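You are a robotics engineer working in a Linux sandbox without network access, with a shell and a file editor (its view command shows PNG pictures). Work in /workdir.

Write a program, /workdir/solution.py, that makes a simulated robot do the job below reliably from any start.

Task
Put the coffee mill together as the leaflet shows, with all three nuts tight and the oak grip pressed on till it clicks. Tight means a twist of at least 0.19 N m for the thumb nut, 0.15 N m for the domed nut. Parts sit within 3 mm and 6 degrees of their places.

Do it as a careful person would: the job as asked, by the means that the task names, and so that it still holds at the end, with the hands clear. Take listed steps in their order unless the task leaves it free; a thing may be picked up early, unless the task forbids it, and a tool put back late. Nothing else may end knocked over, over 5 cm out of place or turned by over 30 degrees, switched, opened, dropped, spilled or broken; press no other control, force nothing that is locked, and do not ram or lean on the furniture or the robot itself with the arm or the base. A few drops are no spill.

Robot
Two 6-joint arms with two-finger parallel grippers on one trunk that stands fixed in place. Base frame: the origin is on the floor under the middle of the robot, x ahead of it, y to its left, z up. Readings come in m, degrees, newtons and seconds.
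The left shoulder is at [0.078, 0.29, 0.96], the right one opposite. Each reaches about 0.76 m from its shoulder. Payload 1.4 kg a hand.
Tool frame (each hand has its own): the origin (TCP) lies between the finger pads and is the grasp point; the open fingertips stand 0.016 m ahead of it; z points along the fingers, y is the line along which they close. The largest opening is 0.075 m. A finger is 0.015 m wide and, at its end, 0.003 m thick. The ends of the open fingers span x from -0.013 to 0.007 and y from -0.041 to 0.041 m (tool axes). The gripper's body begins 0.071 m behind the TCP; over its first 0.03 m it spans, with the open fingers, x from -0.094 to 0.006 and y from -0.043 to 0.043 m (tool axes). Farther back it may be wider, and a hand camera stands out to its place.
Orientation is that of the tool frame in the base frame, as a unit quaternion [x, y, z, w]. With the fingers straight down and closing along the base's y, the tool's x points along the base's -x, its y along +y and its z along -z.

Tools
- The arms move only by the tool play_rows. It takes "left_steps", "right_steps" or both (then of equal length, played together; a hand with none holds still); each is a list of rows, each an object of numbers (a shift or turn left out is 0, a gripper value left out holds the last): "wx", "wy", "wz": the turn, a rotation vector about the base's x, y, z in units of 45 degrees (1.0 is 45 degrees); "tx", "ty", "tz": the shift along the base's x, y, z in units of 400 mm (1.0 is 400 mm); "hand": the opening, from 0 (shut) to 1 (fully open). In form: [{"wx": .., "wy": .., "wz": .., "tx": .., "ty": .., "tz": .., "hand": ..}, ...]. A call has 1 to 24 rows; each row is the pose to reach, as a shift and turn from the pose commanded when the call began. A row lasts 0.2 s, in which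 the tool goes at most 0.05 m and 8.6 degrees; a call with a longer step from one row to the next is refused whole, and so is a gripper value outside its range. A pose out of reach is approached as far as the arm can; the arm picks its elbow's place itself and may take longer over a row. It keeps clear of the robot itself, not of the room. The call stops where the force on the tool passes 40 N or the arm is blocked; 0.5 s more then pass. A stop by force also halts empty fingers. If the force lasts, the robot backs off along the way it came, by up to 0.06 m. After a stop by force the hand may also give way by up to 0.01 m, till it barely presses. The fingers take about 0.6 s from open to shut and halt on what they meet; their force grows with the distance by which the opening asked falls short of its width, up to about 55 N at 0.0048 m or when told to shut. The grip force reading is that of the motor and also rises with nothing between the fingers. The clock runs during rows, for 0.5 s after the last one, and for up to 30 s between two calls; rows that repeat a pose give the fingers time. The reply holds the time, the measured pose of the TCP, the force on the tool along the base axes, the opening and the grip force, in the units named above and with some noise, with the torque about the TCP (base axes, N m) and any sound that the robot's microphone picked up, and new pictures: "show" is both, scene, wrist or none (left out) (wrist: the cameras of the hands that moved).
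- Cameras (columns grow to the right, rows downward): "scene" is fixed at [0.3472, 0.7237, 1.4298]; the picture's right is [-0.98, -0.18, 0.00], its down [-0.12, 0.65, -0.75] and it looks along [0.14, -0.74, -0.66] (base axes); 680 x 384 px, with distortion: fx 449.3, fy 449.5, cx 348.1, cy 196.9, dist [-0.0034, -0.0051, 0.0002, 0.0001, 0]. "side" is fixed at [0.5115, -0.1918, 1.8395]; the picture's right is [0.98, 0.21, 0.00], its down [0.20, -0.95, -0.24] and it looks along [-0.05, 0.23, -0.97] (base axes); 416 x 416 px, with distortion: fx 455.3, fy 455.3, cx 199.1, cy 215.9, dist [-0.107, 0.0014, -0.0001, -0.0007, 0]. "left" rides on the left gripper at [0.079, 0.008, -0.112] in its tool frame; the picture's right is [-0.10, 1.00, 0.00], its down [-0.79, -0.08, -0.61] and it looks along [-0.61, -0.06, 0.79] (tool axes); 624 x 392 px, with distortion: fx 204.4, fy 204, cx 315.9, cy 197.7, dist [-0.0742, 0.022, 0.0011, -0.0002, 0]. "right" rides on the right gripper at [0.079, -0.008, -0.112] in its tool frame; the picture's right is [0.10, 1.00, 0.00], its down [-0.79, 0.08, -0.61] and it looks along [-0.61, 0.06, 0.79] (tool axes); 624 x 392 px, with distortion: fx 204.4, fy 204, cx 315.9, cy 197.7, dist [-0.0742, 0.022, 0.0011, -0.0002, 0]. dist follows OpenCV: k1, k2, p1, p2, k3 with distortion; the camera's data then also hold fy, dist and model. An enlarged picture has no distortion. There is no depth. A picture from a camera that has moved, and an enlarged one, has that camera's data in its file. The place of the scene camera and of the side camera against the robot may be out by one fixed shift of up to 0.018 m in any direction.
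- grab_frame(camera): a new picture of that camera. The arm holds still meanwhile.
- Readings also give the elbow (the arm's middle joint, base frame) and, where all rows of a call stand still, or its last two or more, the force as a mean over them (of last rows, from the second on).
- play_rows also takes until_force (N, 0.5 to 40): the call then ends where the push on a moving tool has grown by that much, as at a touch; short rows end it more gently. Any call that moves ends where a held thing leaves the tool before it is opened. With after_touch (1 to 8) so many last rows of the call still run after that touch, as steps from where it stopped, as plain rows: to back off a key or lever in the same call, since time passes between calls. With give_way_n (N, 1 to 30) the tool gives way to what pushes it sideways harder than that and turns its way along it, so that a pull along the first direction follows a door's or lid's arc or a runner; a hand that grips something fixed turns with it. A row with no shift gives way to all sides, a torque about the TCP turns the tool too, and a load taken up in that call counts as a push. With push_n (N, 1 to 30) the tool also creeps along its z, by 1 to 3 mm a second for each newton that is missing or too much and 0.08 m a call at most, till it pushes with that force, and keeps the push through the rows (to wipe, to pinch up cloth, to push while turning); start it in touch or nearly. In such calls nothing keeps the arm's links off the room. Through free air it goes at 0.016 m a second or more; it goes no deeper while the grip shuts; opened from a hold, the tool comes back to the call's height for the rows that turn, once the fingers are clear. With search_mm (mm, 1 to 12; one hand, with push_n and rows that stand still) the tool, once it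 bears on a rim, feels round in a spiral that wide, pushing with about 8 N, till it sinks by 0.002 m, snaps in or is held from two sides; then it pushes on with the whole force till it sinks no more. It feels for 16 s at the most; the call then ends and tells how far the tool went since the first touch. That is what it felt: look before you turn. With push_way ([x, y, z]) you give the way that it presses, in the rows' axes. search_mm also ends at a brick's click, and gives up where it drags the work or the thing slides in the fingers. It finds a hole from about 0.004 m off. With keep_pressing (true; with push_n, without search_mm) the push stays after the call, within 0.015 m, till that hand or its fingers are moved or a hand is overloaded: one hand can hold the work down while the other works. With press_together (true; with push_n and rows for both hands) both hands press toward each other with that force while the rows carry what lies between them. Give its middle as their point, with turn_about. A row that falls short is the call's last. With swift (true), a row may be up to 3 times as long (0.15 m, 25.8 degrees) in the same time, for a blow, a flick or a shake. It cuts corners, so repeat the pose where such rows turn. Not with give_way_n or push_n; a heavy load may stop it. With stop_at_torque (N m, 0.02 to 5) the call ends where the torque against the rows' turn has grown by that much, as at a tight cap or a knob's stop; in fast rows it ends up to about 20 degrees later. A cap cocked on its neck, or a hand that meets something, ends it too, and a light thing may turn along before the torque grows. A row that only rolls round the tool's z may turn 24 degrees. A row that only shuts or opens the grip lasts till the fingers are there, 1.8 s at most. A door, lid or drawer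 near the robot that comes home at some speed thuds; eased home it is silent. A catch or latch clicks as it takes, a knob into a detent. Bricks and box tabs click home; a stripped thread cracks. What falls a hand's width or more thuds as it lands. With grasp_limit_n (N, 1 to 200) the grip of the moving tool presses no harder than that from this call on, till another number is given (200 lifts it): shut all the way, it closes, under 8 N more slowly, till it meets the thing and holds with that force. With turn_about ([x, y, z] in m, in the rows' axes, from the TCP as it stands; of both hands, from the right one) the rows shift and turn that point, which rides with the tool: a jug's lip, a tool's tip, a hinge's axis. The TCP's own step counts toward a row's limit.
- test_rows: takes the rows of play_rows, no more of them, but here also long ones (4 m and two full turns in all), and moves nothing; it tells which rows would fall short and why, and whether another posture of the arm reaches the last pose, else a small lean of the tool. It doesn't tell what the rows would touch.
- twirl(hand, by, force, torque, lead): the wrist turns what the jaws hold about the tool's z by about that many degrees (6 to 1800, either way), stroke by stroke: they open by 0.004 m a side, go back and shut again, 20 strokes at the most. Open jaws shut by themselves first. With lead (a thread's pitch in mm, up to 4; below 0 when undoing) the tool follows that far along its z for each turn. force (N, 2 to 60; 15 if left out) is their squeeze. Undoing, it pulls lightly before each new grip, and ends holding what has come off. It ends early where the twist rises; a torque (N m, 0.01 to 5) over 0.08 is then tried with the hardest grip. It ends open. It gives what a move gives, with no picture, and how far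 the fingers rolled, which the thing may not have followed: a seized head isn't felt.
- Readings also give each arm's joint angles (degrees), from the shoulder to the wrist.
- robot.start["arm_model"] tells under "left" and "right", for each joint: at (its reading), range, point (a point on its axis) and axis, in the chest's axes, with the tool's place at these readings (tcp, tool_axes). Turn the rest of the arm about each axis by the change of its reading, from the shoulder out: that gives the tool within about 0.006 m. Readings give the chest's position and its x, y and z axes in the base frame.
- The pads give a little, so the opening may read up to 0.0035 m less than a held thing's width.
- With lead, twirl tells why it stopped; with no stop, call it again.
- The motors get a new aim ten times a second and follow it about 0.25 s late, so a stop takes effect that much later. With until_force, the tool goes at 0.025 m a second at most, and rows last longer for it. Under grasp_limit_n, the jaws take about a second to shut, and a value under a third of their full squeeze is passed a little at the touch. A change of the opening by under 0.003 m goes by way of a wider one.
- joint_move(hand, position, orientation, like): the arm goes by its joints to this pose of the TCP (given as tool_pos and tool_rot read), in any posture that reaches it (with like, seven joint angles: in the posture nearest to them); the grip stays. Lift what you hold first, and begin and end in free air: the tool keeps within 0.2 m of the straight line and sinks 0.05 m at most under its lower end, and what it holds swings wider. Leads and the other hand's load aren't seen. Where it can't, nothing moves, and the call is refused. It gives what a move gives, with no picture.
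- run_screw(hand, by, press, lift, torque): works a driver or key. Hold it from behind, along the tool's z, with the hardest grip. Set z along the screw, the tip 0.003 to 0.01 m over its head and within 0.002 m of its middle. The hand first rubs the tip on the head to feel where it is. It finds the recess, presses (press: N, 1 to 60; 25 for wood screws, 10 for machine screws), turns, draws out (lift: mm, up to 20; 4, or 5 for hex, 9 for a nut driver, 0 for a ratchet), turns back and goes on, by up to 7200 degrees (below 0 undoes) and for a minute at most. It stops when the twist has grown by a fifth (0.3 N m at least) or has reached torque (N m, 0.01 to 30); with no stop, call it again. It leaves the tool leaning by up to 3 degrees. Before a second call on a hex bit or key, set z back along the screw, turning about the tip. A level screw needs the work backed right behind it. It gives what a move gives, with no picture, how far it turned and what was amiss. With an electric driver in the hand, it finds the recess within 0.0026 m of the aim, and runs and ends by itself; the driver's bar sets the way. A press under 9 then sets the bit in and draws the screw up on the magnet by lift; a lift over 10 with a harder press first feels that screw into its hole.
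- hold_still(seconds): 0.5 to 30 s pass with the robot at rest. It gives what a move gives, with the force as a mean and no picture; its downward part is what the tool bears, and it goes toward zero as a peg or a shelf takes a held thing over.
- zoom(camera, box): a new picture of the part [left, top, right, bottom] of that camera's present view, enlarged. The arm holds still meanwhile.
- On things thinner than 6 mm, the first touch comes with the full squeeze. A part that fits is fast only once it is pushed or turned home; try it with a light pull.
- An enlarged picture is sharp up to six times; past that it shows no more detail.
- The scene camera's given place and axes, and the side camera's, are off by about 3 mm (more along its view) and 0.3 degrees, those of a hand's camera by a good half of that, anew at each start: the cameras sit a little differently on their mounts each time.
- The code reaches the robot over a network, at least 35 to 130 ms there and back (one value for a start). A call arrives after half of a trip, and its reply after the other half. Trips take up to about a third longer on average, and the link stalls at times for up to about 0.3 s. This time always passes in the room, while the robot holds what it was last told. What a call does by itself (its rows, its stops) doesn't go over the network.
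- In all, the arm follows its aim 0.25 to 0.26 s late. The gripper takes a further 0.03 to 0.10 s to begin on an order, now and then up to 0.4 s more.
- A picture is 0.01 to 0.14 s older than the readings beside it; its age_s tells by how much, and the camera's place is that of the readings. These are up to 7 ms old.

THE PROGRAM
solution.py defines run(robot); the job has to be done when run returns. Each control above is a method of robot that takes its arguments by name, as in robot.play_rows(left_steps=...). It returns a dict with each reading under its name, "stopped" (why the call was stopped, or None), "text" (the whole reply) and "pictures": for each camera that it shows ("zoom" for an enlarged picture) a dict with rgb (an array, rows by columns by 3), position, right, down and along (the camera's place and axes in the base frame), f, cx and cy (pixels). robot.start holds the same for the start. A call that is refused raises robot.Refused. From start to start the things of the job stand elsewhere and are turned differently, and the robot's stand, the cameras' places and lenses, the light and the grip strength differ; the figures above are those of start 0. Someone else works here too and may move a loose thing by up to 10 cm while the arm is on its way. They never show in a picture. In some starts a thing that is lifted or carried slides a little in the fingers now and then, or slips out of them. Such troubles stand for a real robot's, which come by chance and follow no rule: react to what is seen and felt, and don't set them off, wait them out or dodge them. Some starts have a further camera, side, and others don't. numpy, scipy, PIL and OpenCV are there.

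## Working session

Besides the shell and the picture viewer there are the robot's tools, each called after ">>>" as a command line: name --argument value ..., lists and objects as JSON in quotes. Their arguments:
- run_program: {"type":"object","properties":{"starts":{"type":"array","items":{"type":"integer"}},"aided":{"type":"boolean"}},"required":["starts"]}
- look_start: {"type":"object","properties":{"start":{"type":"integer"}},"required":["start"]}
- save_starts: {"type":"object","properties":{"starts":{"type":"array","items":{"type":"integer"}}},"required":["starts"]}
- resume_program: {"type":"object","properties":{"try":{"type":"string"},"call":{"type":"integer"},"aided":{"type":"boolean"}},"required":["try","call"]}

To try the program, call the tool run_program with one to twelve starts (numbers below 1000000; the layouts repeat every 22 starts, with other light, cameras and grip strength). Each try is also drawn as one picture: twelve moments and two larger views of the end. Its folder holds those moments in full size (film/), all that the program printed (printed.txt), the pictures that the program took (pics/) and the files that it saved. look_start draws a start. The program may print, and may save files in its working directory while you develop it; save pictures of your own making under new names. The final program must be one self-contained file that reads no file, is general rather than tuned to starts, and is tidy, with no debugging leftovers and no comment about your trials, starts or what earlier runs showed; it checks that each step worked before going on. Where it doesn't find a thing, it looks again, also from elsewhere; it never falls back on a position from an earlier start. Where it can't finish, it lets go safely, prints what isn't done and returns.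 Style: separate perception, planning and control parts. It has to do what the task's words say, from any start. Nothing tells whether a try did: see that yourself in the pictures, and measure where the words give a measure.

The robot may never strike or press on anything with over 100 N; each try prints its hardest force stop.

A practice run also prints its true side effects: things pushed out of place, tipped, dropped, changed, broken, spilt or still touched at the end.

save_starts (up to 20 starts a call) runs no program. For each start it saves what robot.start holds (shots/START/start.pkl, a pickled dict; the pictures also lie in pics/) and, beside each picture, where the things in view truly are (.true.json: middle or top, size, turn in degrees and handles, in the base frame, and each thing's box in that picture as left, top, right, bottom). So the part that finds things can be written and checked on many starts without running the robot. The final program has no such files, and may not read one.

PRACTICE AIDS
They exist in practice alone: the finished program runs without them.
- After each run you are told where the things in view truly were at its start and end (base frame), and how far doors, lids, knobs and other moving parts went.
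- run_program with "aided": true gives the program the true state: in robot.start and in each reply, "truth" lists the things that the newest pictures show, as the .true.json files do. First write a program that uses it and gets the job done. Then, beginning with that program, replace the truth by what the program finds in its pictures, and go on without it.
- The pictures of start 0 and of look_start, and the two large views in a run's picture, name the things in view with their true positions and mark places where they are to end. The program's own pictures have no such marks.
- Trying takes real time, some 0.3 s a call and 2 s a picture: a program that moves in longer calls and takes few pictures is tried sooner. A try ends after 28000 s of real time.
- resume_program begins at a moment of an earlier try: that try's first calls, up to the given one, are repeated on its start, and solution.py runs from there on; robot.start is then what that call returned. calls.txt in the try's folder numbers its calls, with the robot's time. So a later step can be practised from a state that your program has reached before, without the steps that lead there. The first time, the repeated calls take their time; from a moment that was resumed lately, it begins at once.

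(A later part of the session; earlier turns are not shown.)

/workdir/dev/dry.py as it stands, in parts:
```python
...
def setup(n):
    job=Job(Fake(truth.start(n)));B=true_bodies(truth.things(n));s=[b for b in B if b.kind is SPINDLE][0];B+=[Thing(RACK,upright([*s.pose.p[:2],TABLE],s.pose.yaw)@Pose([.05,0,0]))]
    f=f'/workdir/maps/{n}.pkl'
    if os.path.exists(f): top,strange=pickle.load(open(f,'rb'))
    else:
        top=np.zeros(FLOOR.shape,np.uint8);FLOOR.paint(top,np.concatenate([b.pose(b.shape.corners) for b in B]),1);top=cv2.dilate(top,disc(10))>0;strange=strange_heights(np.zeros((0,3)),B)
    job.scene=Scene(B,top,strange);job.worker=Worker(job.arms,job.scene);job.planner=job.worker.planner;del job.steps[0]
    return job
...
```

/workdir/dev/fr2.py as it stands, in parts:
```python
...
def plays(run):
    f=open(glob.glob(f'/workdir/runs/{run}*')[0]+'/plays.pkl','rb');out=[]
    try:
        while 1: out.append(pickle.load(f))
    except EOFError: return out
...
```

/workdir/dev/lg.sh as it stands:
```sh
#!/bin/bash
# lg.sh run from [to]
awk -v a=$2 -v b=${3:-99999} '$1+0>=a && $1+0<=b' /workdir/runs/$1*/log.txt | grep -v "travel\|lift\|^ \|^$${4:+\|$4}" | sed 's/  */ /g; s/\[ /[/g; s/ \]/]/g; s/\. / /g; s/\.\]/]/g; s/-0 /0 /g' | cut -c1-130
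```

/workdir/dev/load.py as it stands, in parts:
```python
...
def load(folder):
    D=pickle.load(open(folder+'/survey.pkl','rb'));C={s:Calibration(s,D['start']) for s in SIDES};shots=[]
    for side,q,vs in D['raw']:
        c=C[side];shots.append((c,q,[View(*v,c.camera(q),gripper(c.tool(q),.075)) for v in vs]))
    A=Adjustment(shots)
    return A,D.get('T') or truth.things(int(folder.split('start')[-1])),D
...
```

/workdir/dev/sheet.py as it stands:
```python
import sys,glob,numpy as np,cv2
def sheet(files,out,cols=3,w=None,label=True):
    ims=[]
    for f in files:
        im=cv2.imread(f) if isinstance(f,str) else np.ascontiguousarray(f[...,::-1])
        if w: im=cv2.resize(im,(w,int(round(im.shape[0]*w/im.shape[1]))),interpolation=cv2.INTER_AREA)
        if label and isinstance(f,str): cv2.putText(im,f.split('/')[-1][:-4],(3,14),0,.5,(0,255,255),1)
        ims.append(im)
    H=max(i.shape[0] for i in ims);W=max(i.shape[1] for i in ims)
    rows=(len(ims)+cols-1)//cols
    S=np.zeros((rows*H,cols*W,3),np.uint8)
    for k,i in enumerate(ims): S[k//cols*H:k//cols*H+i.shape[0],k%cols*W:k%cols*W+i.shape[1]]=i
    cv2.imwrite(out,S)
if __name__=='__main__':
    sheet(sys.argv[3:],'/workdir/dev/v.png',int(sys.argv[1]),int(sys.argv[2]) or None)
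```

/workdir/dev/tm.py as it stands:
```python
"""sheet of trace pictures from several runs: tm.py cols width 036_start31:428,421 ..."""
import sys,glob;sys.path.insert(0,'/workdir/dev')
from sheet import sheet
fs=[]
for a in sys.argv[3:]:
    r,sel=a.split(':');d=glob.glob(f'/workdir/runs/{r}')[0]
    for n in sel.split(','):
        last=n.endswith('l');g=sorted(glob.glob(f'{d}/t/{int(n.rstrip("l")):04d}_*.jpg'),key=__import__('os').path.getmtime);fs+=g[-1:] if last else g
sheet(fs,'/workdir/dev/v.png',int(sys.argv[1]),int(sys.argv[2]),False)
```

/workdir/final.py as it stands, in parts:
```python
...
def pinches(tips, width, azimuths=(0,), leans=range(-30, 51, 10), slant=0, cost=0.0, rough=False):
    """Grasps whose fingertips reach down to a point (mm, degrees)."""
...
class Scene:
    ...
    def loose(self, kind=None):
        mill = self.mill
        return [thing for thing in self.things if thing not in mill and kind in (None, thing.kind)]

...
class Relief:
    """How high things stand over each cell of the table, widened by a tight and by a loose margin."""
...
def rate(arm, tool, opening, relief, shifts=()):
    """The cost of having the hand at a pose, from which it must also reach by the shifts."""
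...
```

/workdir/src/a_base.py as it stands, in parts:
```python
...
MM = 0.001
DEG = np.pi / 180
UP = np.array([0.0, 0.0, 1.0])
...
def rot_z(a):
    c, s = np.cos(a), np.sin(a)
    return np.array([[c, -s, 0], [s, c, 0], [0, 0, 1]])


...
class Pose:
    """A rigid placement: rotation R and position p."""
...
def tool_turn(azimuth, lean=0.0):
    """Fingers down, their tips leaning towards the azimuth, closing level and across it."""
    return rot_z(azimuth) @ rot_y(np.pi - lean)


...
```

```bash
cd /workdir; for s in 26 32 34 33; do echo == $s; grep -A14 "rake \[" runs/036_start$s/log.txt | grep -E "rake|pressed|see|SEARCH" | sed 's/  */ /g; s/\[ /[/g' | cut -c1-150 | head -32; done
```

```text
== 26
84 SHIFT thumb nut 7.91 left rake [0.76 0.06 0.74] [0.76 0.08 0.74] lean 62.00 tilt 0.00
86 see thumb nut q0.84 n64 d [-1.6 0.1 0.2 -0.1 0.1 -0. ]
88 see thumb nut q0.78 n61 d [0.7 3.3 -0.1 -0. 0.1 -0. ]
92 pressed: t110 short [-2.2 -1.9 -6.7 0.1 0.6 -0.3] F [-3. 1. 2.] open 0.0 
93 raked: t112 short [-1.1 10.3 -8.2 1. 1. 1.2] F [1. -2. -0.] open 0.0 
95 see thumb nut q0.80 n63 d [-2.5 -13. 1.1 0.1 -0.1 -0. ]
95 SHIFT thumb nut 8.24 left rake [0.76 0.06 0.74] [0.75 0.14 0.74] lean 58.00 tilt 0.00
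97 see thumb nut q0.79 n71 d [-0.4 -1.8 0.9 -0.3 0.2 -0. ]
99 see thumb nut q0.80 n70 d [-0.3 0. -0.5 0. 0.1 -0. ]
101 pressed: t121 short [-2.9 0.2 -6.7 0.2 0.7 -0.2] F [-3. 0. 0.] open 0.0 
102 raked: t125 short [-0.6 11.1 -9.4 1.7 1.2 1.8] F [1. -1. -0.] open 0.0 
104 see thumb nut q0.21 n64 d [-4.3 8.7 5. 0. -0.1 0. ]
120 SHIFT thumb nut 7.42 left rake [0.76 0.09 0.74] [0.71 0.14 0.74] lean 54.00 tilt 0.00
122 see thumb nut q0.80 n72 d [-2.2 -1.1 0.1 0.1 -0. -0. ]
124 see thumb nut q0.74 n53 d [-0.7 0.5 2.3 0.1 0.1 0. ]
128 pressed: t165 short [-2. 0.4 -5.6 0.2 0.9 -0. ] F [-1. 1. 1.] open 0.0 
129 raked: t169 short [-5.4 3.1 -6.1 0.5 1.9 0.3] F [2. -1. -1.] open 0.0 
131 see thumb nut q0.85 n69 d [2.9 -4.2 -0.1 -0. -0.3 -0.3]
134 see box q0.79 n660 d [-0.7 0.1 0.4 -0.1 -0.1 -0.1]
136 see box q0.80 n651 d [0.4 1. 0.2 -0.1 -0. 0.1]
== 32
116 SHIFT spacer 3.56 right rake [0.66 -0.18 0.75] [0.6 -0.23 0.75] lean 34.00 tilt 90.00
119 see spacer q0.73 n37 d [-0.5 0.6 -3.6 0.2 0.1 0.6]
121 see spacer q0.68 n38 d [0.4 -1.4 0.3 -0.1 -0. -0.1]
124 pressed: t154 short [-1.6 -2.1 -1.4 -0.3 0.7 -0.2] F [0. -0. 2.] open 0.0 
125 raked: t159 short [-4.2 -3. -2.9 -0.8 1.1 0. ] F [1. 1. 0.] open 0.0 
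127 see spacer q0.76 n38 d [-6.5 2.6 1.8 0.2 0.1 -4. ]
130 see box q0.74 n683 d [-1.9 2.1 0.3 0.3 0.3 0.1]
132 see box q0.73 n672 d [0.3 1.6 -0.1 -0. 0.1 0.1]
== 34
99 SHIFT collar 5.62 left rake [0.73 0.11 0.74] [0.68 0.12 0.74] lean 50.00 tilt 0.00
101 see collar q0.88 n83 d [0.1 1.5 -3.2 -0. -0. -0. ]
103 see collar q0.88 n80 d [0.8 1.8 0.4 -0.1 -0.1 -0. ]
107 pressed: t132 short [-2. 0.2 -4.1 0.3 0. -0.1] F [-1. 1. 0.] open 0.0 
108 raked: t135 short [-6.2 1. -5.7 0.3 1.6 0.1] F [1. 0. 0.] open 0.0 
110 see collar q0.88 n79 d [0.9 -0. 2. 0.2 0. 0. ]
110 SHIFT spacer 8.02 left rake [0.75 0.05 0.74] [0.76 0.13 0.74] lean 54.00 tilt 0.00
113 see spacer q0.89 n69 d [-1.1 -0.6 -3.4 0.1 0.1 -0. ]
115 see spacer q0.90 n59 d [0.9 3.4 -0.3 -0. 0. 0. ]
119 pressed: t154 short [-0.3 2. -6. 0.2 0.4 0.1] F [-2. 1. 1.] open 0.0 
120 raked: t158 short [2.6 -1.7 6.9 -0.1 -0.9 -0.2] F [2. 0. -0.] open 0.0 
122 see spacer q0.16 n30 d [-4.6 4.1 -0.2 0.1 0. -0. ]
139 SHIFT spacer 7.98 left rake [0.75 0.06 0.74] [0.76 0.14 0.74] lean 54.00 tilt 0.00
141 see spacer q0.90 n71 d [-2. -3.2 -3.2 0. -0. 0. ]
143 see spacer q0.90 n62 d [0.1 -0.1 -0.2 0.1 0.1 0. ]
147 pressed: t205 short [-1.2 2.1 -5.8 0.1 0.5 0.1] F [-2. 0. 1.] open 0.0 
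148 raked: t209 short [2. 0.2 6.9 -0.1 -0.7 -0.2] F [2. 0. -0.] open 0.0 
150 see spacer q0.05 n20 d [8.4 -1. 1.1 -0. 0. 0. ]
167 SHIFT spacer 7.97 left rake [0.75 0.06 0.74] [0.76 0.14 0.74] lean 54.00 tilt 0.00
169 see spacer q0.90 n71 d [-1.6 -2.8 -3.5 0.1 0.1 -0. ]
171 see spacer q0.90 n68 d [0.8 2.6 0.1 0. 0. -0. ]
175 pressed: t255 short [-1.4 2.4 -4.7 0.2 0.4 0.1] F [-2. 0. 2.] open 0.0 
176 raked: t259 short [3.7 -1.2 11.7 -0.3 -1.1 -0.1] F [0. 0. 0.] open 0.0 
178 see spacer q0.03 n17 d [-0.8 0.8 0.1 -0. -0. 0. ]
195 SHIFT spacer 8.12 left rake [0.75 0.06 0.74] [0.76 0.14 0.74] lean 54.00 tilt 0.00
197 see spacer q0.89 n69 d [-2.7 -2.9 -3. 0.1 0.1 -0. ]
199 see spacer q0.90 n51 d [0.3 0.2 -0.3 -0.2 0.2 0. ]
203 pressed: t303 short [-1.3 2.9 -5.3 0. 0.6 0.4] F [-1. 0. 1.] open 0.0 
204 raked: t307 short [2.1 -0.2 8.8 -0.5 -1.2 -0.2] F [2. 0. -1.] open 0.0 
206 see spacer q0.04 n19 d [-3. 0.7 -0.3 -0. -0. 0. ]
223 SHIFT spacer 7.98 left rake [0.75 0.06 0.74] [0.76 0.14 0.74] lean 54.00 tilt 0.00
225 see spacer q0.89 n70 d [-1.9 -3.2 -3.5 0.1 0. -0. ]
== 33
149 SHIFT spring 3.08 right rake [0.34 -0.17 0.75] [0.31 -0.24 0.75] lean 30.00 tilt 90.00
151 see spring q0.44 n10 d [-0.7 -5.1 -0.1 0.1 0. 0.6]
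153 see spring q0.35 n11 d [0.3 -0.7 -0.1 -0.1 -0. 0. ]
171 SEARCH ['spring'] [0.34 -0.17 0.75] 4 [('spring', array([0.34, -0.16, 0.75]), np.float64(0.57), 90)]
```

```bash
cd /workdir; sed -n '/^class Kinematics/,/^class Grid/p' src/a_base.py | head -75; cat > dev/far2.py <<'E'
from dry import *
job=setup(0);arm=job.arms[0];rel=Relief(job.scene,[]);rel.tight[:]=TABLE;rel.loose[:]=TABLE
print(arm.model.base,arm.model.low/DEG,arm.model.high/DEG)
def dmax(f,op):
    best=None
    for d in np.arange(.66,.80,.002):
        tool=f(np.r_[arm.model.base[:2]+[d,0],TABLE])
        if rate(arm,tool,op,rel)<NEVER: best=d
    return best
for z in (3,20,29,34):
    print('pinch z',z,[(l,dmax(lambda p:Pose(p)@pinches((0,0,z),15,leans=(l,))[0].tool,.027)) for l in (40,44,47,50,54,57,60,63)])
tips = np.array([(x, y, 0.016) for x in (-0.007, 0.0055) for y in (-0.003, 0.003)])
for z in (3,7,12,37):
  for roll in (-110,-90,-60,-45,-30,0,60,90,110):
    def f(p,l):
        R=tool_turn(0,l*DEG)@rot_z(roll*DEG);return Pose(p+z*MM*UP-R@tips[(tips@R[2]).argmin()],R)
    print('tip z',z,'roll',roll,[(l,round(dmax(lambda p:f(p,l),0) or 0,3)) for l in (40,46,52,58,64,70)])
E
dev/py far2.py | sed 's/np.float64//g'
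```

```text
class Kinematics:
    """One arm. Joints: azimuth, shoulder, elbow, wrist pitch, wrist swing, roll (radians)."""

    SHOULDER, UPPER, WRIST = 0.02, 0.264, 0.074
    FORE = np.array([-0.06, 0.0, 0.245])
    TOOL = np.array([0.044, 0.0, 0.1662])

    def __init__(self, side, start):
        model = start["arm_model"][side]
        self.side = side
        self.sign = -1.0 if side == "left" else 1.0
        self.base = np.array([*model["point"][0][:2], round(start["chest position"][2], 3)])
        ends = np.array([self.from_reading(q) for q in np.array(model["range"]).T])
        self.low, self.high = ends.min(0), ends.max(0)

    def from_reading(self, q):
        s = self.sign
        return np.array([s * q[0], q[1], q[3], q[4], s * (q[5] - 90), s * q[6]]) * DEG

    def chain(self, q):
        """The tool's pose, and a point on each joint's axis with its direction."""
        turn = rot_z(q[0])
        shoulder = self.base + turn[:, 0] * self.SHOULDER
        elbow = shoulder + turn @ rot_y(q[1])[:, 2] * self.UPPER
        pitch = elbow + turn @ rot_y(q[1] + q[2]) @ self.FORE
        link = turn @ rot_y(q[1] + q[2] + q[3])
        wrist = pitch + link[:, 2] * self.WRIST
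        R = link @ rot_x(q[4]) @ rot_z(q[5])
        points = np.array([self.base, shoulder, elbow, pitch, wrist, wrist])
        axes = np.array([UP, turn[:, 1], turn[:, 1], turn[:, 1], link[:, 0], R[:, 2]])
        return Pose(wrist + R @ self.TOOL, R), points, axes

    def forward(self, q):
        return self.chain(q)[0]

    def jacobian(self, q):
        pose, points, axes = self.chain(q)
        return np.hstack([np.cross(axes, pose.p - points), axes]).T

    def inverse(self, pose):
        """Joint angles with the elbow up, or None where the arm is too short."""
        wrist = pose.p - pose.R @ self.TOOL - self.base
        azimuth = np.arctan2(wrist[1], wrist[0])
        M = rot_z(-azimuth) @ pose.R
        swing = -np.arcsin(np.clip(M[1, 2], -1, 1))
        pitch = np.arctan2(M[0, 2], M[2, 2]) % (2 * np.pi)
        roll = np.arctan2(M[1, 0], M[1, 1])
        out = np.hypot(wrist[0], wrist[1]) - self.SHOULDER - self.WRIST * np.sin(pitch)
        up = wrist[2] - self.WRIST * np.cos(pitch)
        fore = np.hypot(self.FORE[0], self.FORE[2])
        cos = (out ** 2 + up ** 2 - self.UPPER ** 2 - fore ** 2) / (2 * self.UPPER * fore)
        if abs(cos) > 1:
            return None
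        bend = np.arccos(cos)
        shoulder = np.arctan2(out, up) - np.arctan2(fore * np.sin(bend), self.UPPER + fore * cos)
        elbow = bend - np.arctan2(self.FORE[0], self.FORE[2])
        return np.array([azimuth, shoulder, elbow, pitch - shoulder - elbow, swing, roll])

    def joints(self, reply):
        """Joint angles, refined by the finer readings of the tool and the elbow."""
        q = self.from_reading(reply[self.side + "_joint angles"])
        tool = Pose(reply[self.side + "_tool_pos"], Rotation.from_quat(reply[self.side + "_tool_rot"]).as_matrix())
        pose, points, axes = self.chain(q)
        J = self.jacobian(q)
        elbow = np.cross(axes, points[2] - points).T * [1, 1, 0, 0, 0, 0]
        A = np.vstack([J[:3] / 1e-4, J[3:] / 1e-3, elbow / 1.5e-4, np.eye(6) / 6e-4])
        gap = pose.step_to(tool)
        b = np.r_[gap[:3] / 1e-4, gap[3:] / 1e-3, (reply[self.side + "_elbow"] - points[2]) / 1.5e-4, np.zeros(6)]
        return q + np.linalg.lstsq(A, b, rcond=None)[0]
[0.06 0.3  0.96] [-173.  -88.    2.  -88.  -88. -118.] [148. 118. 175.  88.  88. 118.]
pinch z 3 [(40, (0.662)), (44, (0.676)), (47, (0.6880000000000001)), (50, (0.6980000000000001)), (54, None), (57, None), (60, None), (63, None)]
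pinch z 20 [(40, (0.66)), (44, (0.676)), (47, (0.6880000000000001)), (50, (0.6980000000000001)), (54, (0.7120000000000001)), (57, (0.7200000000000001)), (60, None), (63, None)]
pinch z 29 [(40, (0.66)), (44, (0.676)), (47, (0.6880000000000001)), (50, (0.6980000000000001)), (54, (0.7120000000000001)), (57, (0.7200000000000001)), (60, (0.7300000000000001)), (63, None)]
pinch z 34 [(40, (0.66)), (44, (0.676)), (47, (0.6880000000000001)), (50, (0.6980000000000001)), (54, (0.7120000000000001)), (57, (0.7200000000000001)), (60, (0.7300000000000001)), (63, (0.7380000000000001))]
tip z 3 roll -110 [(40, (0.706)), (46, (0.722)), (52, 0), (58, 0), (64, 0), (70, 0)]
tip z 3 roll -90 [(40, (0.694)), (46, (0.714)), (52, (0.73)), (58, (0.742)), (64, 0), (70, 0)]
tip z 3 roll -60 [(40, (0.676)), (46, (0.698)), (52, (0.716)), (58, (0.732)), (64, 0), (70, 0)]
tip z 3 roll -45 [(40, (0.67)), (46, (0.692)), (52, (0.712)), (58, 0), (64, 0), (70, 0)]
tip z 3 roll -30 [(40, (0.664)), (46, (0.688)), (52, (0.708)), (58, 0), (64, 0), (70, 0)]
tip z 3 roll 0 [(40, (0.662)), (46, (0.684)), (52, 0), (58, 0), (64, 0), (70, 0)]
tip z 3 roll 60 [(40, (0.676)), (46, (0.698)), (52, (0.716)), (58, (0.732)), (64, 0), (70, 0)]
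tip z 3 roll 90 [(40, (0.694)), (46, (0.714)), (52, (0.73)), (58, (0.742)), (64, 0), (70, 0)]
tip z 3 roll 110 [(40, (0.706)), (46, (0.722)), (52, 0), (58, 0), (64, 0), (70, 0)]
tip z 7 roll -110 [(40, (0.706)), (46, (0.722)), (52, (0.738)), (58, 0), (64, 0), (70, 0)]
tip z 7 roll -90 [(40, (0.694)), (46, (0.714)), (52, (0.73)), (58, (0.742)), (64, (0.752)), (70, 0)]
tip z 7 roll -60 [(40, (0.676)), (46, (0.698)), (52, (0.718)), (58, (0.734)), (64, 0), (70, 0)]
tip z 7 roll -45 [(40, (0.67)), (46, (0.692)), (52, (0.712)), (58, 0), (64, 0), (70, 0)]
tip z 7 roll -30 [(40, (0.664)), (46, (0.688)), (52, (0.708)), (58, 0), (64, 0), (70, 0)]
tip z 7 roll 0 [(40, (0.662)), (46, (0.684)), (52, (0.706)), (58, 0), (64, 0), (70, 0)]
tip z 7 roll 60 [(40, (0.676)), (46, (0.698)), (52, (0.718)), (58, (0.734)), (64, 0), (70, 0)]
tip z 7 roll 90 [(40, (0.694)), (46, (0.714)), (52, (0.73)), (58, (0.742)), (64, (0.752)), (70, 0)]
tip z 7 roll 110 [(40, (0.706)), (46, (0.722)), (52, (0.738)), (58, 0), (64, 0), (70, 0)]
tip z 12 roll -110 [(40, (0.706)), (46, (0.724)), (52, (0.738)), (58, 0), (64, 0), (70, 0)]
tip z 12 roll -90 [(40, (0.694)), (46, (0.714)), (52, (0.73)), (58, (0.744)), (64, (0.754)), (70, 0)]
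tip z 12 roll -60 [(40, (0.676)), (46, (0.698)), (52, (0.718)), (58, (0.734)), (64, (0.746)), (70, 0)]
tip z 12 roll -45 [(40, (0.67)), (46, (0.692)), (52, (0.712)), (58, (0.73)), (64, 0), (70, 0)]
tip z 12 roll -30 [(40, (0.664)), (46, (0.688)), (52, (0.708)), (58, 0), (64, 0), (70, 0)]
tip z 12 roll 0 [(40, (0.662)), (46, (0.684)), (52, (0.706)), (58, 0), (64, 0), (70, 0)]
tip z 12 roll 60 [(40, (0.676)), (46, (0.698)), (52, (0.718)), (58, (0.734)), (64, (0.746)), (70, 0)]
tip z 12 roll 90 [(40, (0.694)), (46, (0.714)), (52, (0.73)), (58, (0.744)), (64, (0.754)), (70, 0)]
tip z 12 roll 110 [(40, (0.706)), (46, (0.724)), (52, (0.738)), (58, 0), (64, 0), (70, 0)]
tip z 37 roll -110 [(40, (0.706)), (46, (0.724)), (52, (0.74)), (58, (0.754)), (64, (0.762)), (70, 0)]
tip z 37 roll -90 [(40, (0.694)), (46, (0.716)), (52, (0.732)), (58, (0.746)), (64, (0.758)), (70, (0.764))]
tip z 37 roll -60 [(40, (0.676)), (46, (0.698)), (52, (0.718)), (58, (0.736)), (64, (0.75)), (70, (0.76))]
tip z 37 roll -45 [(40, (0.668)), (46, (0.692)), (52, (0.712)), (58, (0.732)), (64, (0.746)), (70, 0)]
tip z 37 roll -30 [(40, (0.664)), (46, (0.688)), (52, (0.708)), (58, (0.728)), (64, (0.744)), (70, 0)]
tip z 37 roll 0 [(40, (0.66)), (46, (0.684)), (52, (0.706)), (58, (0.726)), (64, (0.742)), (70, 0)]
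tip z 37 roll 60 [(40, (0.676)), (46, (0.698)), (52, (0.718)), (58, (0.736)), (64, (0.75)), (70, (0.76))]
tip z 37 roll 90 [(40, (0.694)), (46, (0.716)), (52, (0.732)), (58, (0.746)), (64, (0.758)), (70, (0.764))]
tip z 37 roll 110 [(40, (0.706)), (46, (0.724)), (52, (0.74)), (58, (0.754)), (64, (0.762)), (70, 0)]
```

```bash
cd /workdir; grep -H -B3 -A1 "SLIPPED" runs/036*/log.txt runs/035*/log.txt runs/034*/log.txt 2>/dev/null | sed 's/  */ /g; s/\[ /[/g; s/runs.//; s/.log.txt//' | cut -c1-200; echo; grep -il "slip\|slid" runs/036*/printed.txt runs/036*/*.txt | head; ls runs/036_start33 | head -30
```

```text
036_start29-675 grip: t984 short [-0.5 -0.3 -0.1 -0.1 0.1 -0.1] F [-0. -1. -0.] open 17.7 
036_start29-676 lift: t986 short [0. 0. 0. 0. 0. 0.] F [0. 0. -1.] open 17.7 
036_start29-677 see spring q0.64 n36 d [-1.6 1.5 -0. -1.5 2.2 0.2]
036_start29:678 SLIPPED: t989 short [60.7 -100.6 -0. 0.7 -2.2 -18.7] F [0. 0. -1.] open 0.0 stopped in row 11 (right hand): the held thing left the tool; the commanded pose is now the measured one ['h
036_start29-678 TROUBLE the spring is not where it was 
--
036_start31-88 colour 2.02
036_start31-91 off [0.98 1.74 1.86]
036_start31-92 grip: t110 short [1.3 -0.3 -0.4 0.1 -0.3 -0.1] F [-0. 2. 6.] open 14.4 
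036_start31:93 SLIPPED: t112 short [2.3 -0.4 3.7 -0.2 0.3 -0.1] F [-0. 0. 0.] open 0.0 
036_start31-93 TROUBLE the drawer is not where it was 
--
036_start33-332 grip: t451 short [-1.9 -0.5 -0.5 0. 0.5 -0. ] F [1. -0. 0.] open 15.2 
036_start33-333 lift: t453 short [0. 0. 0. 0. 0. 0.] F [0. 0. -1.] open 14.0 
036_start33-334 see spacer q0.86 n58 d [-2.3 1.7 -0.1 0. 0.3 0.2]
036_start33:335 SLIPPED: t455 short [-113.3 137.9 57. -0.3 -0.2 12.5] F [1. 0. -0.] open 0.0 stopped in row 8 (right hand): the held thing left the tool; the commanded pose is now the measured one 
036_start33-335 TROUBLE the spacer is not where it was 

runs/036_start26/log.txt
runs/036_start29/log.txt
runs/036_start31/log.txt
runs/036_start33/log.txt
calls.txt
film
film.png
log.txt
pics
plays.pkl
printed.txt
search_1054.pkl
search_1072.pkl
search_1094.pkl
search_1140.pkl
search_1222.pkl
search_171.pkl
search_200.pkl
search_353.pkl
search_400.pkl
search_422.pkl
search_468.pkl
search_550.pkl
search_568.pkl
search_590.pkl
search_636.pkl
search_718.pkl
search_736.pkl
search_758.pkl
search_804.pkl
search_886.pkl
search_904.pkl
search_926.pkl
search_972.pkl
```

```bash
cd /workdir; cat runs/036_start33/printed.txt | cut -c1-600 | tail -30; grep -E "SEARCH|TROUBLE" runs/036_start33/log.txt | sed -n 1,12p | cut -c1-200; grep -c "grip: " runs/036*/log.txt; grep -H "SLID" runs/036*/log.txt | cut -c1-150
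```

```text
153 TROUBLE the spring is not where it was 
171 SEARCH ['spring'] [ 0.34 -0.17  0.75] 4 [('spring', array([ 0.34, -0.16,  0.75]), np.float64(0.57), 90)]
200 SEARCH ['spring'] [0.61 0.03 0.74] 4 [('spring', array([ 0.63, -0.02,  0.75]), np.float64(0.72), 1)]
335 TROUBLE the spacer is not where it was 
353 SEARCH ['spacer'] [ 0.5  -0.08  0.87] 4 [('spacer', array([ 0.54, -0.22,  0.76]), np.float64(0.51), 1)]
384 TROUBLE the spacer is not where it was 
400 SEARCH ['spacer'] [ 0.54 -0.22  0.76] 4 []
422 SEARCH ['spacer'] [ 0.54 -0.22  0.76] 9 []
468 SEARCH ['spacer'] [ 0.54 -0.22  0.76] 20 []
550 SEARCH ['spacer'] [ 0.54 -0.22  0.76] 40 []
568 SEARCH ['spacer'] [0.34 0.06 0.74] 4 []
590 SEARCH ['spacer'] [0.34 0.06 0.74] 9 []
runs/036_start23/log.txt:7
runs/036_start26/log.txt:16
runs/036_start27/log.txt:3
runs/036_start29/log.txt:20
runs/036_start31/log.txt:8
runs/036_start32/log.txt:4
runs/036_start33/log.txt:10
runs/036_start34/log.txt:1
runs/036_start26/log.txt:227 SLID [ 1.19  3.25 -3.23 -0.29 -0.01  0.61]
runs/036_start26/log.txt:816 SLID [ 2.06 -0.96 -4.96  0.36 -0.32  0.04]
runs/036_start26/log.txt:839 SLID [ 2.76 -0.89 -3.05 -0.16 -0.96 -0.01]
runs/036_start26/log.txt:862 SLID [ 6.99 -0.9  -4.68  0.13  0.95 -0.02]
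runs/036_start26/log.txt:887 SLID [ 0.79 -0.92 -5.15  0.63  0.13  0.1 ]
runs/036_start26/log.txt:910 SLID [ 1.38 -1.15 -4.88  1.22 -2.28 -0.19]
runs/036_start29/log.txt:256 SLID [-6.45 -0.58 -1.93  0.14  0.86  0.22]
runs/036_start29/log.txt:637 SLID [ 0.5  -0.77 -4.25  0.17 -4.36 -0.22]
runs/036_start29/log.txt:660 SLID [ 3.11 -0.79 -2.51 -0.79 -3.52  0.14]
runs/036_start29/log.txt:824 SLID [ 2.26 -0.55 -4.53 -1.12  0.41 -0.3 ]
runs/036_start33/log.txt:306 SLID [ 1.6   0.27 -7.27 -0.29  0.73 -1.29]
```

View /workdir/runs/036_start33/film.png

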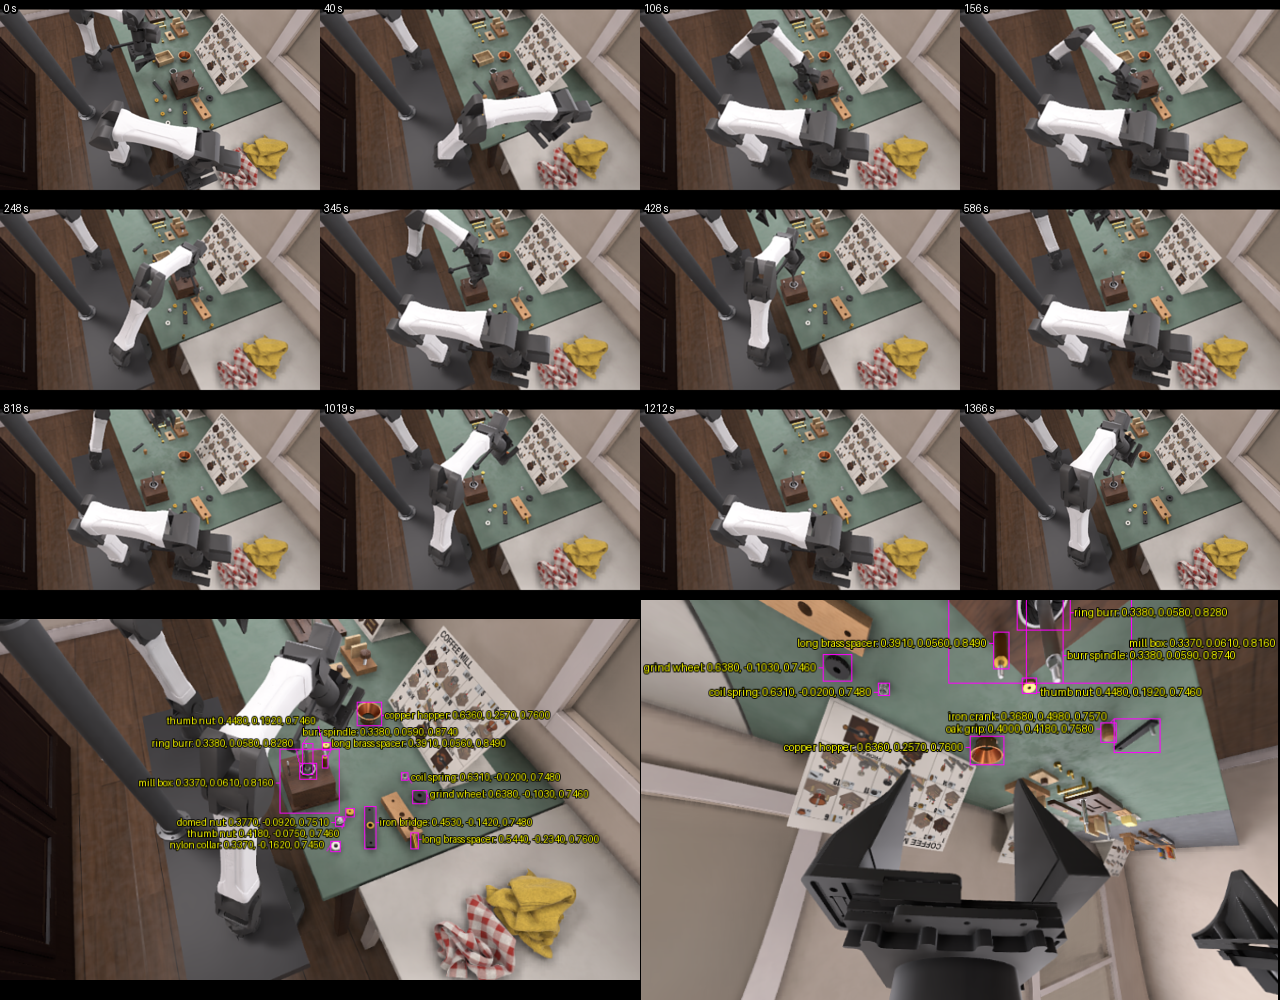

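```bash
cd /workdir; grep -E "MOVE spacer|SHIFT spacer" runs/036_start33/log.txt; grep -E "MOVE spring|SHIFT spring|SEARCH" runs/036_start29/log.txt | cut -c1-160; cat > dev/pl.py <<'E'
import sys,pickle,numpy as np,glob
run,a,b=sys.argv[1],int(sys.argv[2]),int(sys.argv[3])
f=open(glob.glob(f'/workdir/runs/{run}*')[0]+'/plays.pkl','rb')
while True:
    try: n,kw,r=pickle.load(f)
    except EOFError: break
    if a<=n<=b:
        side='left' if 'left_steps' in kw else 'right';rows=kw[side+'_steps']
        print(n,side,len(rows),{k:v for k,v in kw.items() if 'steps' not in k},'t',r['t'],r[side+'_tool_pos'],r[side+'_opening'])
        if len(sys.argv)>4:
            print('  ',[(round(x['tx']*400),round(x['ty']*400),round(x['tz']*400)) for x in rows]);print('  ',r['text'][:int(sys.argv[4])])
E
dev/py pl.py 036_start33 332 335 330; dev/py pl.py 036_start29 675 678 330; dev/py pl.py 036_start31 92 93 200
```

```text
325 MOVE spacer 1.87 right [ 0.55 -0.27  0.74] lean 20.13
353 MOVE spacer 1.87 right [ 0.38 -0.27  0.74] lean 20.13
381 SHIFT spacer 2.70 right  [ 0.54 -0.22  0.74] [0.42 0.26 0.74] lean 54.00 tilt 0.00
126 SEARCH ['domed nut'] [ 0.59 -0.21  0.74] 4 []
624 MOVE spring 1.73 right [ 0.24 -0.36  0.74] lean 9.60
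645 MOVE spring 1.68 right [ 0.32 -0.04  0.74] lean 9.85
668 MOVE spring 1.68 right [ 0.3  -0.03  0.74] lean 9.85
696 SEARCH ['spring'] [ 0.36 -0.08  0.97] 4 [('spring', array([ 0.3 , -0.03,  0.75]), np.float64(0.76), 2)]
696 MOVE spring 1.68 right [ 0.3  -0.03  0.74] lean 9.85
332 right 2 {'grasp_limit_n': 20} t 451.2 [0.5468, -0.2727, 0.781] 0.0152
   [(-1, 2, 3), (-1, 2, 3)]
   t: 451.2
left_tool_pos: [0.2662, 0.4444, 1.0659]
left_tool_rot: [-0.3, 0.945, 0.035, 0.121]
left_force: [0.0, -0.8, 0.5]
left_ft_torque: [-0.02, -0.04, -0.01]
left_opening: 0.0752
left_grip_force: 0.0
left_joint angles: [-35.3, -4.9, 0.0, 88.7, 81.8, 89.6, 0.0]
left_elbow: [0.0582, 0.2979, 1.2231]
right_tool_pos: [0.5468, -0.272
333 right 6 {} t 452.9 [0.5429, -0.2727, 0.8058] 0.014
   [(4, 0, 7), (3, 0, 14), (3, 0, 22), (3, 0, 30), (3, 0, 37), (3, 0, 37)]
   t: 452.9
left_tool_pos: [0.2662, 0.4444, 1.0659]
left_tool_rot: [-0.3, 0.945, 0.035, 0.121]
left_force: [0.6, 0.2, -0.2]
left_ft_torque: [-0.02, 0.0, -0.01]
left_opening: 0.0752
left_grip_force: 0.1
left_joint angles: [-35.3, -5.0, 0.0, 88.7, 81.8, 89.6, 0.0]
left_elbow: [0.0582, 0.2979, 1.2231]
right_tool_pos: [0.5429, -0.2727,
335 right 11 {} t 455.1 [0.5031, -0.08, 0.8917] 0.0
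   [(-1, 2, 15), (-2, 44, 29), (-9, 86, 43), (-19, 127, 57), (-33, 167, 72), (-52, 205, 86), (-74, 241, 101), (-100, 274, 115), (-128, 305, 130), (-160, 333, 144), (-160, 333, 144)]
   t: 455.1
left_tool_pos: [0.2665, 0.4441, 1.0659]
left_tool_rot: [-0.299, 0.946, 0.034, 0.122]
left_force: [-1.2, 0.5, -0.7]
left_ft_torque: [-0.03, 0.0, 0.0]
left_opening: 0.0752
left_grip_force: 0.1
left_joint angles: [-35.2, -4.9, 0.0, 88.6, 81.8, 89.5, 0.0]
left_elbow: [0.0582, 0.2979, 1.2231]
right_tool_pos: [0.5031, -0.08, 
675 right 2 {'grasp_limit_n': 15} t 984.4 [0.3041, -0.0257, 0.7642] 0.0177
   [(2, 0, 3), (2, 0, 3)]
   t: 984.4
left_tool_pos: [0.269, 0.4446, 1.0679]
left_tool_rot: [-0.296, 0.946, 0.04, 0.124]
left_force: [-0.1, -0.5, -0.6]
left_ft_torque: [-0.02, -0.01, -0.01]
left_opening: 0.0751
left_grip_force: 0.0
left_joint angles: [-34.6, -4.7, 0.0, 88.0, 81.7, 90.1, 0.1]
left_elbow: [0.0579, 0.299, 1.223]
right_tool_pos: [0.3041, -0.025
676 right 6 {} t 986.2 [0.3049, -0.0267, 0.7925] 0.0177
   [(4, 2, 5), (4, 2, 13), (4, 1, 20), (4, 1, 28), (4, 1, 35), (4, 1, 35)]
   t: 986.2
left_tool_pos: [0.2693, 0.4446, 1.0681]
left_tool_rot: [-0.296, 0.946, 0.04, 0.124]
left_force: [-0.3, -0.8, -0.4]
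left_ft_torque: [-0.02, -0.02, -0.02]
left_opening: 0.0751
left_grip_force: 0.1
left_joint angles: [-34.6, -4.7, 0.0, 88.0, 81.7, 90.1, 0.1]
left_elbow: [0.0591, 0.2989, 1.223]
right_tool_pos: [0.3049, -0.0
678 right 13 {} t 989.1 [0.3577, -0.0804, 0.9875] 0.0
   [(0, -1, 14), (-1, -1, 44), (-1, -2, 75), (-1, -3, 105), (-1, -4, 135), (-1, -5, 165), (-1, -5, 187), (26, -32, 191), (51, -60, 191), (74, -90, 191), (93, -123, 191), (110, -158, 190), (110, -158, 190)]
   t: 989.1
left_tool_pos: [0.2696, 0.4442, 1.0682]
left_tool_rot: [-0.295, 0.946, 0.039, 0.125]
left_force: [-0.2, 0.5, 0.7]
left_ft_torque: [-0.02, 0.01, 0.01]
left_opening: 0.0751
left_grip_force: 0.0
left_joint angles: [-34.5, -4.8, 0.0, 88.0, 81.7, 90.0, 0.1]
left_elbow: [0.0582, 0.2989, 1.2231]
right_tool_pos: [0.3577, -0.080
92 left 2 {'grasp_limit_n': 200} t 109.8 [0.3228, 0.2435, 0.7839] 0.0144
   [(4, 0, 4), (4, 0, 4)]
   t: 109.8
left_tool_pos: [0.3228, 0.2435, 0.7839]
left_tool_rot: [-0.611, 0.792, 0.0, 0.008]
left_force: [-0.3, 1.5, 6.2]
left_ft_torque: [-0.08, -0.29, 0.18]
left_opening: 0.0144
left_grip_force: 54.7
93 left 6 {} t 111.7 [0.3217, 0.2437, 0.8101] 0.0
   [(4, 0, 4), (4, 0, 11), (4, 0, 19), (3, 0, 27), (3, 0, 34), (3, 0, 34)]
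   t: 111.7
left_tool_pos: [0.3217, 0.2437, 0.8101]
left_tool_rot: [-0.611, 0.792, -0.001, 0.014]
left_force: [-0.2, 0.1, 0.0]
left_ft_torque: [-0.01, -0.02, -0.02]
left_opening: 0.0
left_grip_force: 42.
```

```bash
cd /workdir; dev/lg.sh 036_start23 172 192 'colour'; dev/lg.sh 036_start26 155 174 colour; python dev/tm.py 2 780 036_start23:180,185 036_start26:162,168
```

```text
173 see drawer q0.82 n289 d [0 0.1 0.1 0 -0.1 0.1]
174 see box q0.78 n418 d [-2.9 1.6 -2 0 2.2 0]
176 see box q0.83 n404 d [-0.5 1.3 0.3 -0.1 0.4 0.3]
176 miss [-0.54 -1.08 -1.11 -0.07 0.37 0.56]
177 miss [-0.17 0.38 -1.36 -0.13 0.43 0.2]
178 ledge [-0.68 -68.66 12.34]: t224 short [1 0.3 -1 0 0 -0] F [1 0 1] open 14.5 
179 entered [-2.42 -63.13 12.87]: t226 short [-8.3 1.6 -4.8 0.2 1.7 0.4] F [3 -2 0] open 14.5 
180 see drawer q0.78 n271 d [-0.3 0 -0.1 0.1 0.2 -0.1]
182 see box q0.85 n376 d [-0.3 0.4 0.3 0.1 0 -0]
182 miss [-0.93 -0.12 1.47 -0.02 0.58 -0.04]
183 ledge [0.24 -68.78 13.52]: t230 short [1.4 -0.2 -1.3 0 -0.4 -0.1] F [-1 1 -0] open 14.5 
184 entered [-2.41 -62.13 13.63]: t232 short [-7.1 2 -4.2 0.5 1.1 0.4] F [2 -1 1] open 14.5 
185 see drawer q0.81 n272 d [0 0 0 0 0 0]
187 see box q0.83 n394 d [-0.1 -0.3 0 0 0 0.1]
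187 miss [-2.17 1.77 -2.23 0.26 0.34 -0.1]
188 miss [2.37 0.06 -5.04 -0.17 -0.57 -0.07]
189 miss [-0.08 0.32 1.37 -0.06 -0.11 -0.02]
190 ledge [-1.62 -70.51 12.84]: t238 short [-0.9 0.8 -1.9 0.3 0.2 -0.1] F [0 0 0] open 14.5 
191 entered [-2.34 -61.96 13.45]: t240 short [-7.4 2.1 -5 0.3 1.5 0.6] F [2 -1 0] open 14.5 
192 see drawer q0.82 n271 d [0.1 0.1 0 0 -0.1 0]
155 see drawer q0.83 n296 d [0 0 -0.1 0 0 -0]
156 see box q0.73 n386 d [1.8 -0.1 -0.6 -0.1 1.8 -0.7]
158 see box q0.76 n359 d [-1.2 0.9 -0.2 0.1 0.7 0.1]
158 miss [-1.27 -0.89 1.55 -0.18 0.46 -0.2]
159 miss [-0.44 0.92 1.83 0 0.32 0.1]
160 ledge [2.38 -67.73 13.84]: t218 short [-1 0.8 -1.6 0.3 0.4 0.2] F [-1 0 1] open 14.6 
161 entered [0.4 -64.81 10.91]: t220 short [10.1 -0.7 -3.2 -0.3 -1.9 0.3] F [-6 0 5] open 14.6 
162 see drawer q0.84 n278 d [1 -0.2 -0.1 -0.2 -1.5 0.2]
164 see box q0.86 n328 d [-3.2 -0.2 0.6 0.2 0.3 0.2]
164 miss [-4.22 2.36 -0.96 0.89 0.62 0.68]
165 miss [-0.32 0.08 0.47 -0.14 0.07 -0.1]
166 ledge [0.12 -68.36 14.65]: t225 short [-0.7 0 -2.9 0.2 0.2 -0.1] F [-1 1 3] open 14.6 
167 entered [-0.65 -62.07 12.43]: t226 short [7.7 -0.6 -3.9 -0.7 -1.4 0.3] F [-5 1 5] open 14.6 
168 see drawer q0.85 n276 d [0.1 -0.6 -0.1 -0.9 -0.1 0.1]
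170 see box q0.86 n317 d [-0.2 0.3 0.4 0 0.1 0]
170 miss [-1.16 1.21 -1.56 0.12 0.24 0.09]
171 miss [-0.06 -0.42 -0.93 -0.1 0.04 -0.12]
172 ledge [-0.8 -69.25 14.01]: t231 short [-0.1 -0.3 -2.5 0.1 0.1 -0.1] F [-2 0 2] open 14.6 
173 entered [-1.78 -56.54 12.55]: t233 short [2.6 -0.1 -2.3 -0.4 -0.6 -0.4] F [-3 0 3] open 14.6 
174 in [-0.81 -102.38 13.52]: t236 short [0.3 -0.7 -0.1 -0.1 -0.1 -0.4] F [-3 1 1] open 14.6 
```

View /workdir/dev/v.png

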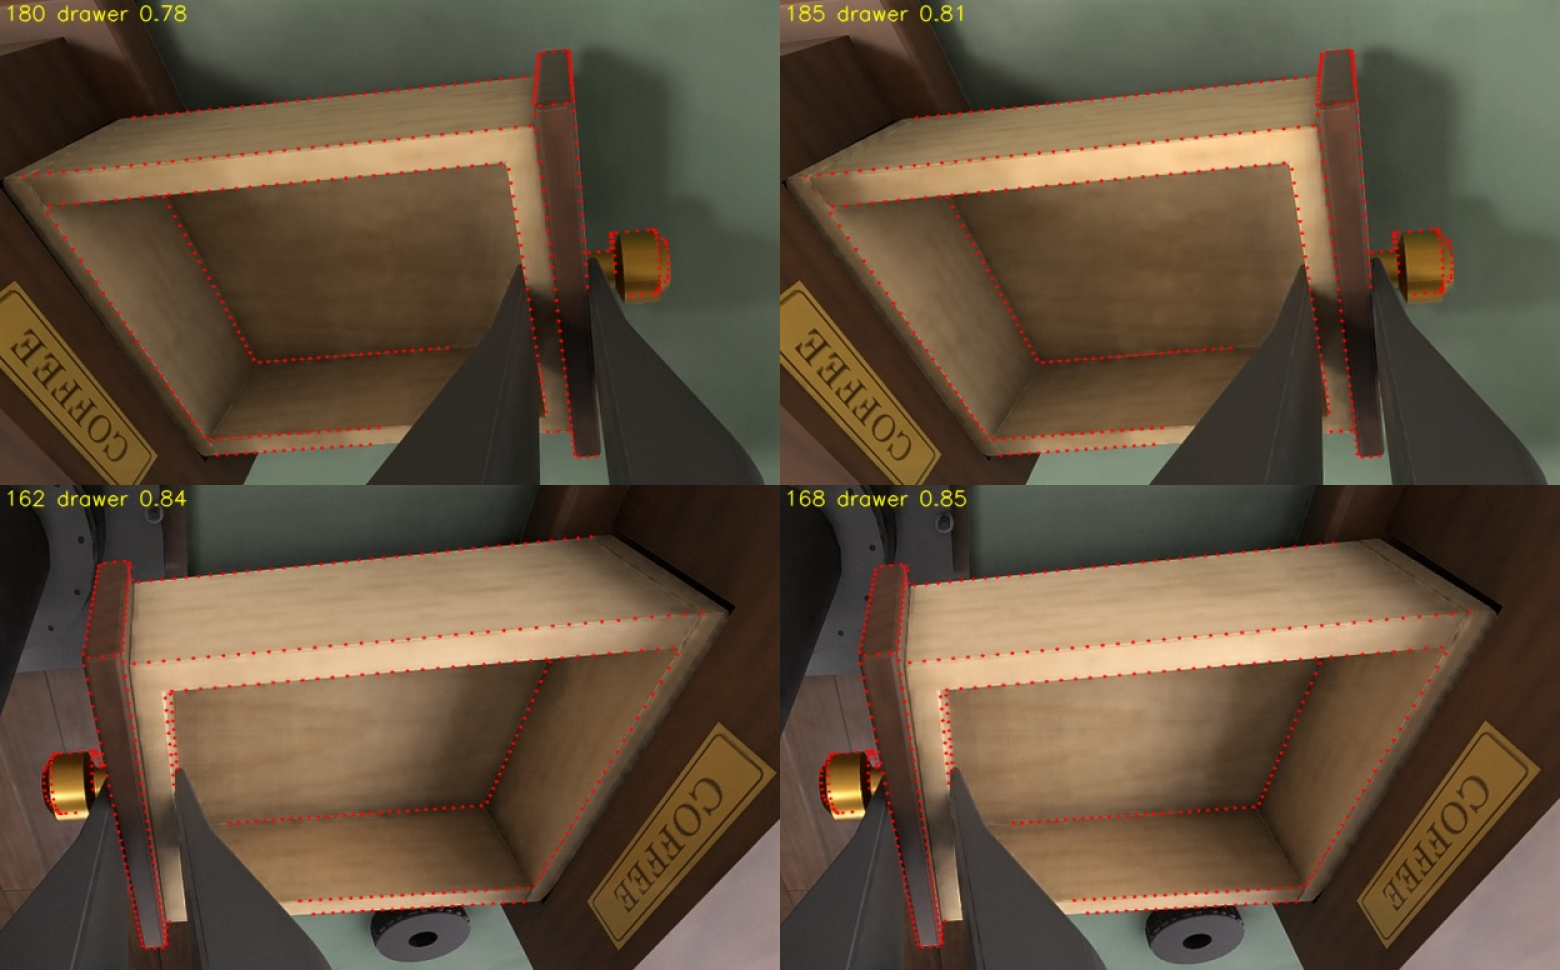

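```bash
cd /workdir; cat > dev/qs.py <<'E'
import sys,glob,re,collections,numpy as np
D=collections.defaultdict(list)
for f in [f for p in sys.argv[1:] for f in glob.glob(f'/workdir/runs/{p}*/log.txt')]:
    last=''
    for l in open(f):
        m=re.match(r'(\d+)\s+see (.*) q([\d.]+) n(\d+)',l)
        if m:
            k=m[2] if m[2]!='both' else last+'+both'
            if m[2] not in('both','box'): last=m[2]
            D[k].append((float(m[3]),f.split('/')[-2][:3]+'_'+f.split('/')[-2].split('start')[1]+'@'+m[1],m[4]))
for k,v in sorted(D.items()):
    v.sort();q=np.array([x[0] for x in v]);print(k,len(v),np.percentile(q,[10,50,90]).round(2),[f'{a} {b} n{c}' for a,b,c in v[:7] if a<.47])
E
python dev/qs.py 036; python dev/tm.py 4 400 036_start23:101 036_start27:132 036_start26:606,656,814,816 036_start29:637,824
```

```text
box 345 [0.73 0.78 0.86] ['0.3 036_23@278 n462', '0.31 036_26@606 n893', '0.32 036_23@224 n564']
bridge 24 [0.24 0.84 0.9 ] ['0.19 036_27@218 n212', '0.2 036_27@248 n212', '0.23 036_27@191 n195', '0.25 036_27@161 n201']
bridge+both 6 [0.84 0.86 0.91] []
collar 8 [0.75 0.78 0.88] []
collar+both 2 [0.76 0.76 0.77] []
crank 30 [0.62 0.74 0.84] ['0.18 036_31@282 n145']
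crank+both 2 [0.7  0.72 0.73] []
domed nut 56 [0.57 0.76 0.79] ['0.38 036_23@101 n77', '0.46 036_29@879 n74']
domed nut+both 5 [0.52 0.54 0.61] []
drawer 72 [0.64 0.77 0.82] ['0.34 036_31@428 n109', '0.38 036_32@187 n119', '0.43 036_29@162 n112', '0.46 036_23@266 n217']
grind wheel 10 [0.62 0.64 0.72] []
grind wheel+both 2 [0.65 0.66 0.67] []
hopper 10 [0.87 0.9  0.94] []
hopper+both 4 [0.83 0.88 0.9 ] []
oak grip 16 [0.48 0.57 0.66] ['0.43 036_31@334 n72']
ring burr 23 [0.82 0.87 0.92] []
ring burr+both 9 [0.74 0.88 0.91] []
spacer 57 [0.48 0.83 0.9 ] ['0.03 036_34@178 n17', '0.04 036_34@206 n19', '0.04 036_34@234 n18', '0.05 036_34@150 n20', '0.16 036_34@122 n30', '0.19 036_33@384 n46']
spacer+both 10 [0.73 0.81 0.86] ['0.33 036_26@256 n65']
spindle 15 [0.79 0.87 0.88] []
spindle+both 6 [0.8  0.8  0.83] []
spring 63 [0.61 0.71 0.77] ['0.23 036_27@132 n37', '0.35 036_33@153 n11', '0.44 036_33@151 n10']
spring+both 12 [0.48 0.57 0.62] []
square 2 [0.75 0.77 0.79] []
thumb nut 120 [0.75 0.83 0.89] ['0.0 036_26@656 n0', '0.21 036_26@104 n64']
thumb nut+both 14 [0.52 0.76 0.83] ['0.46 036_26@394 n62']
```

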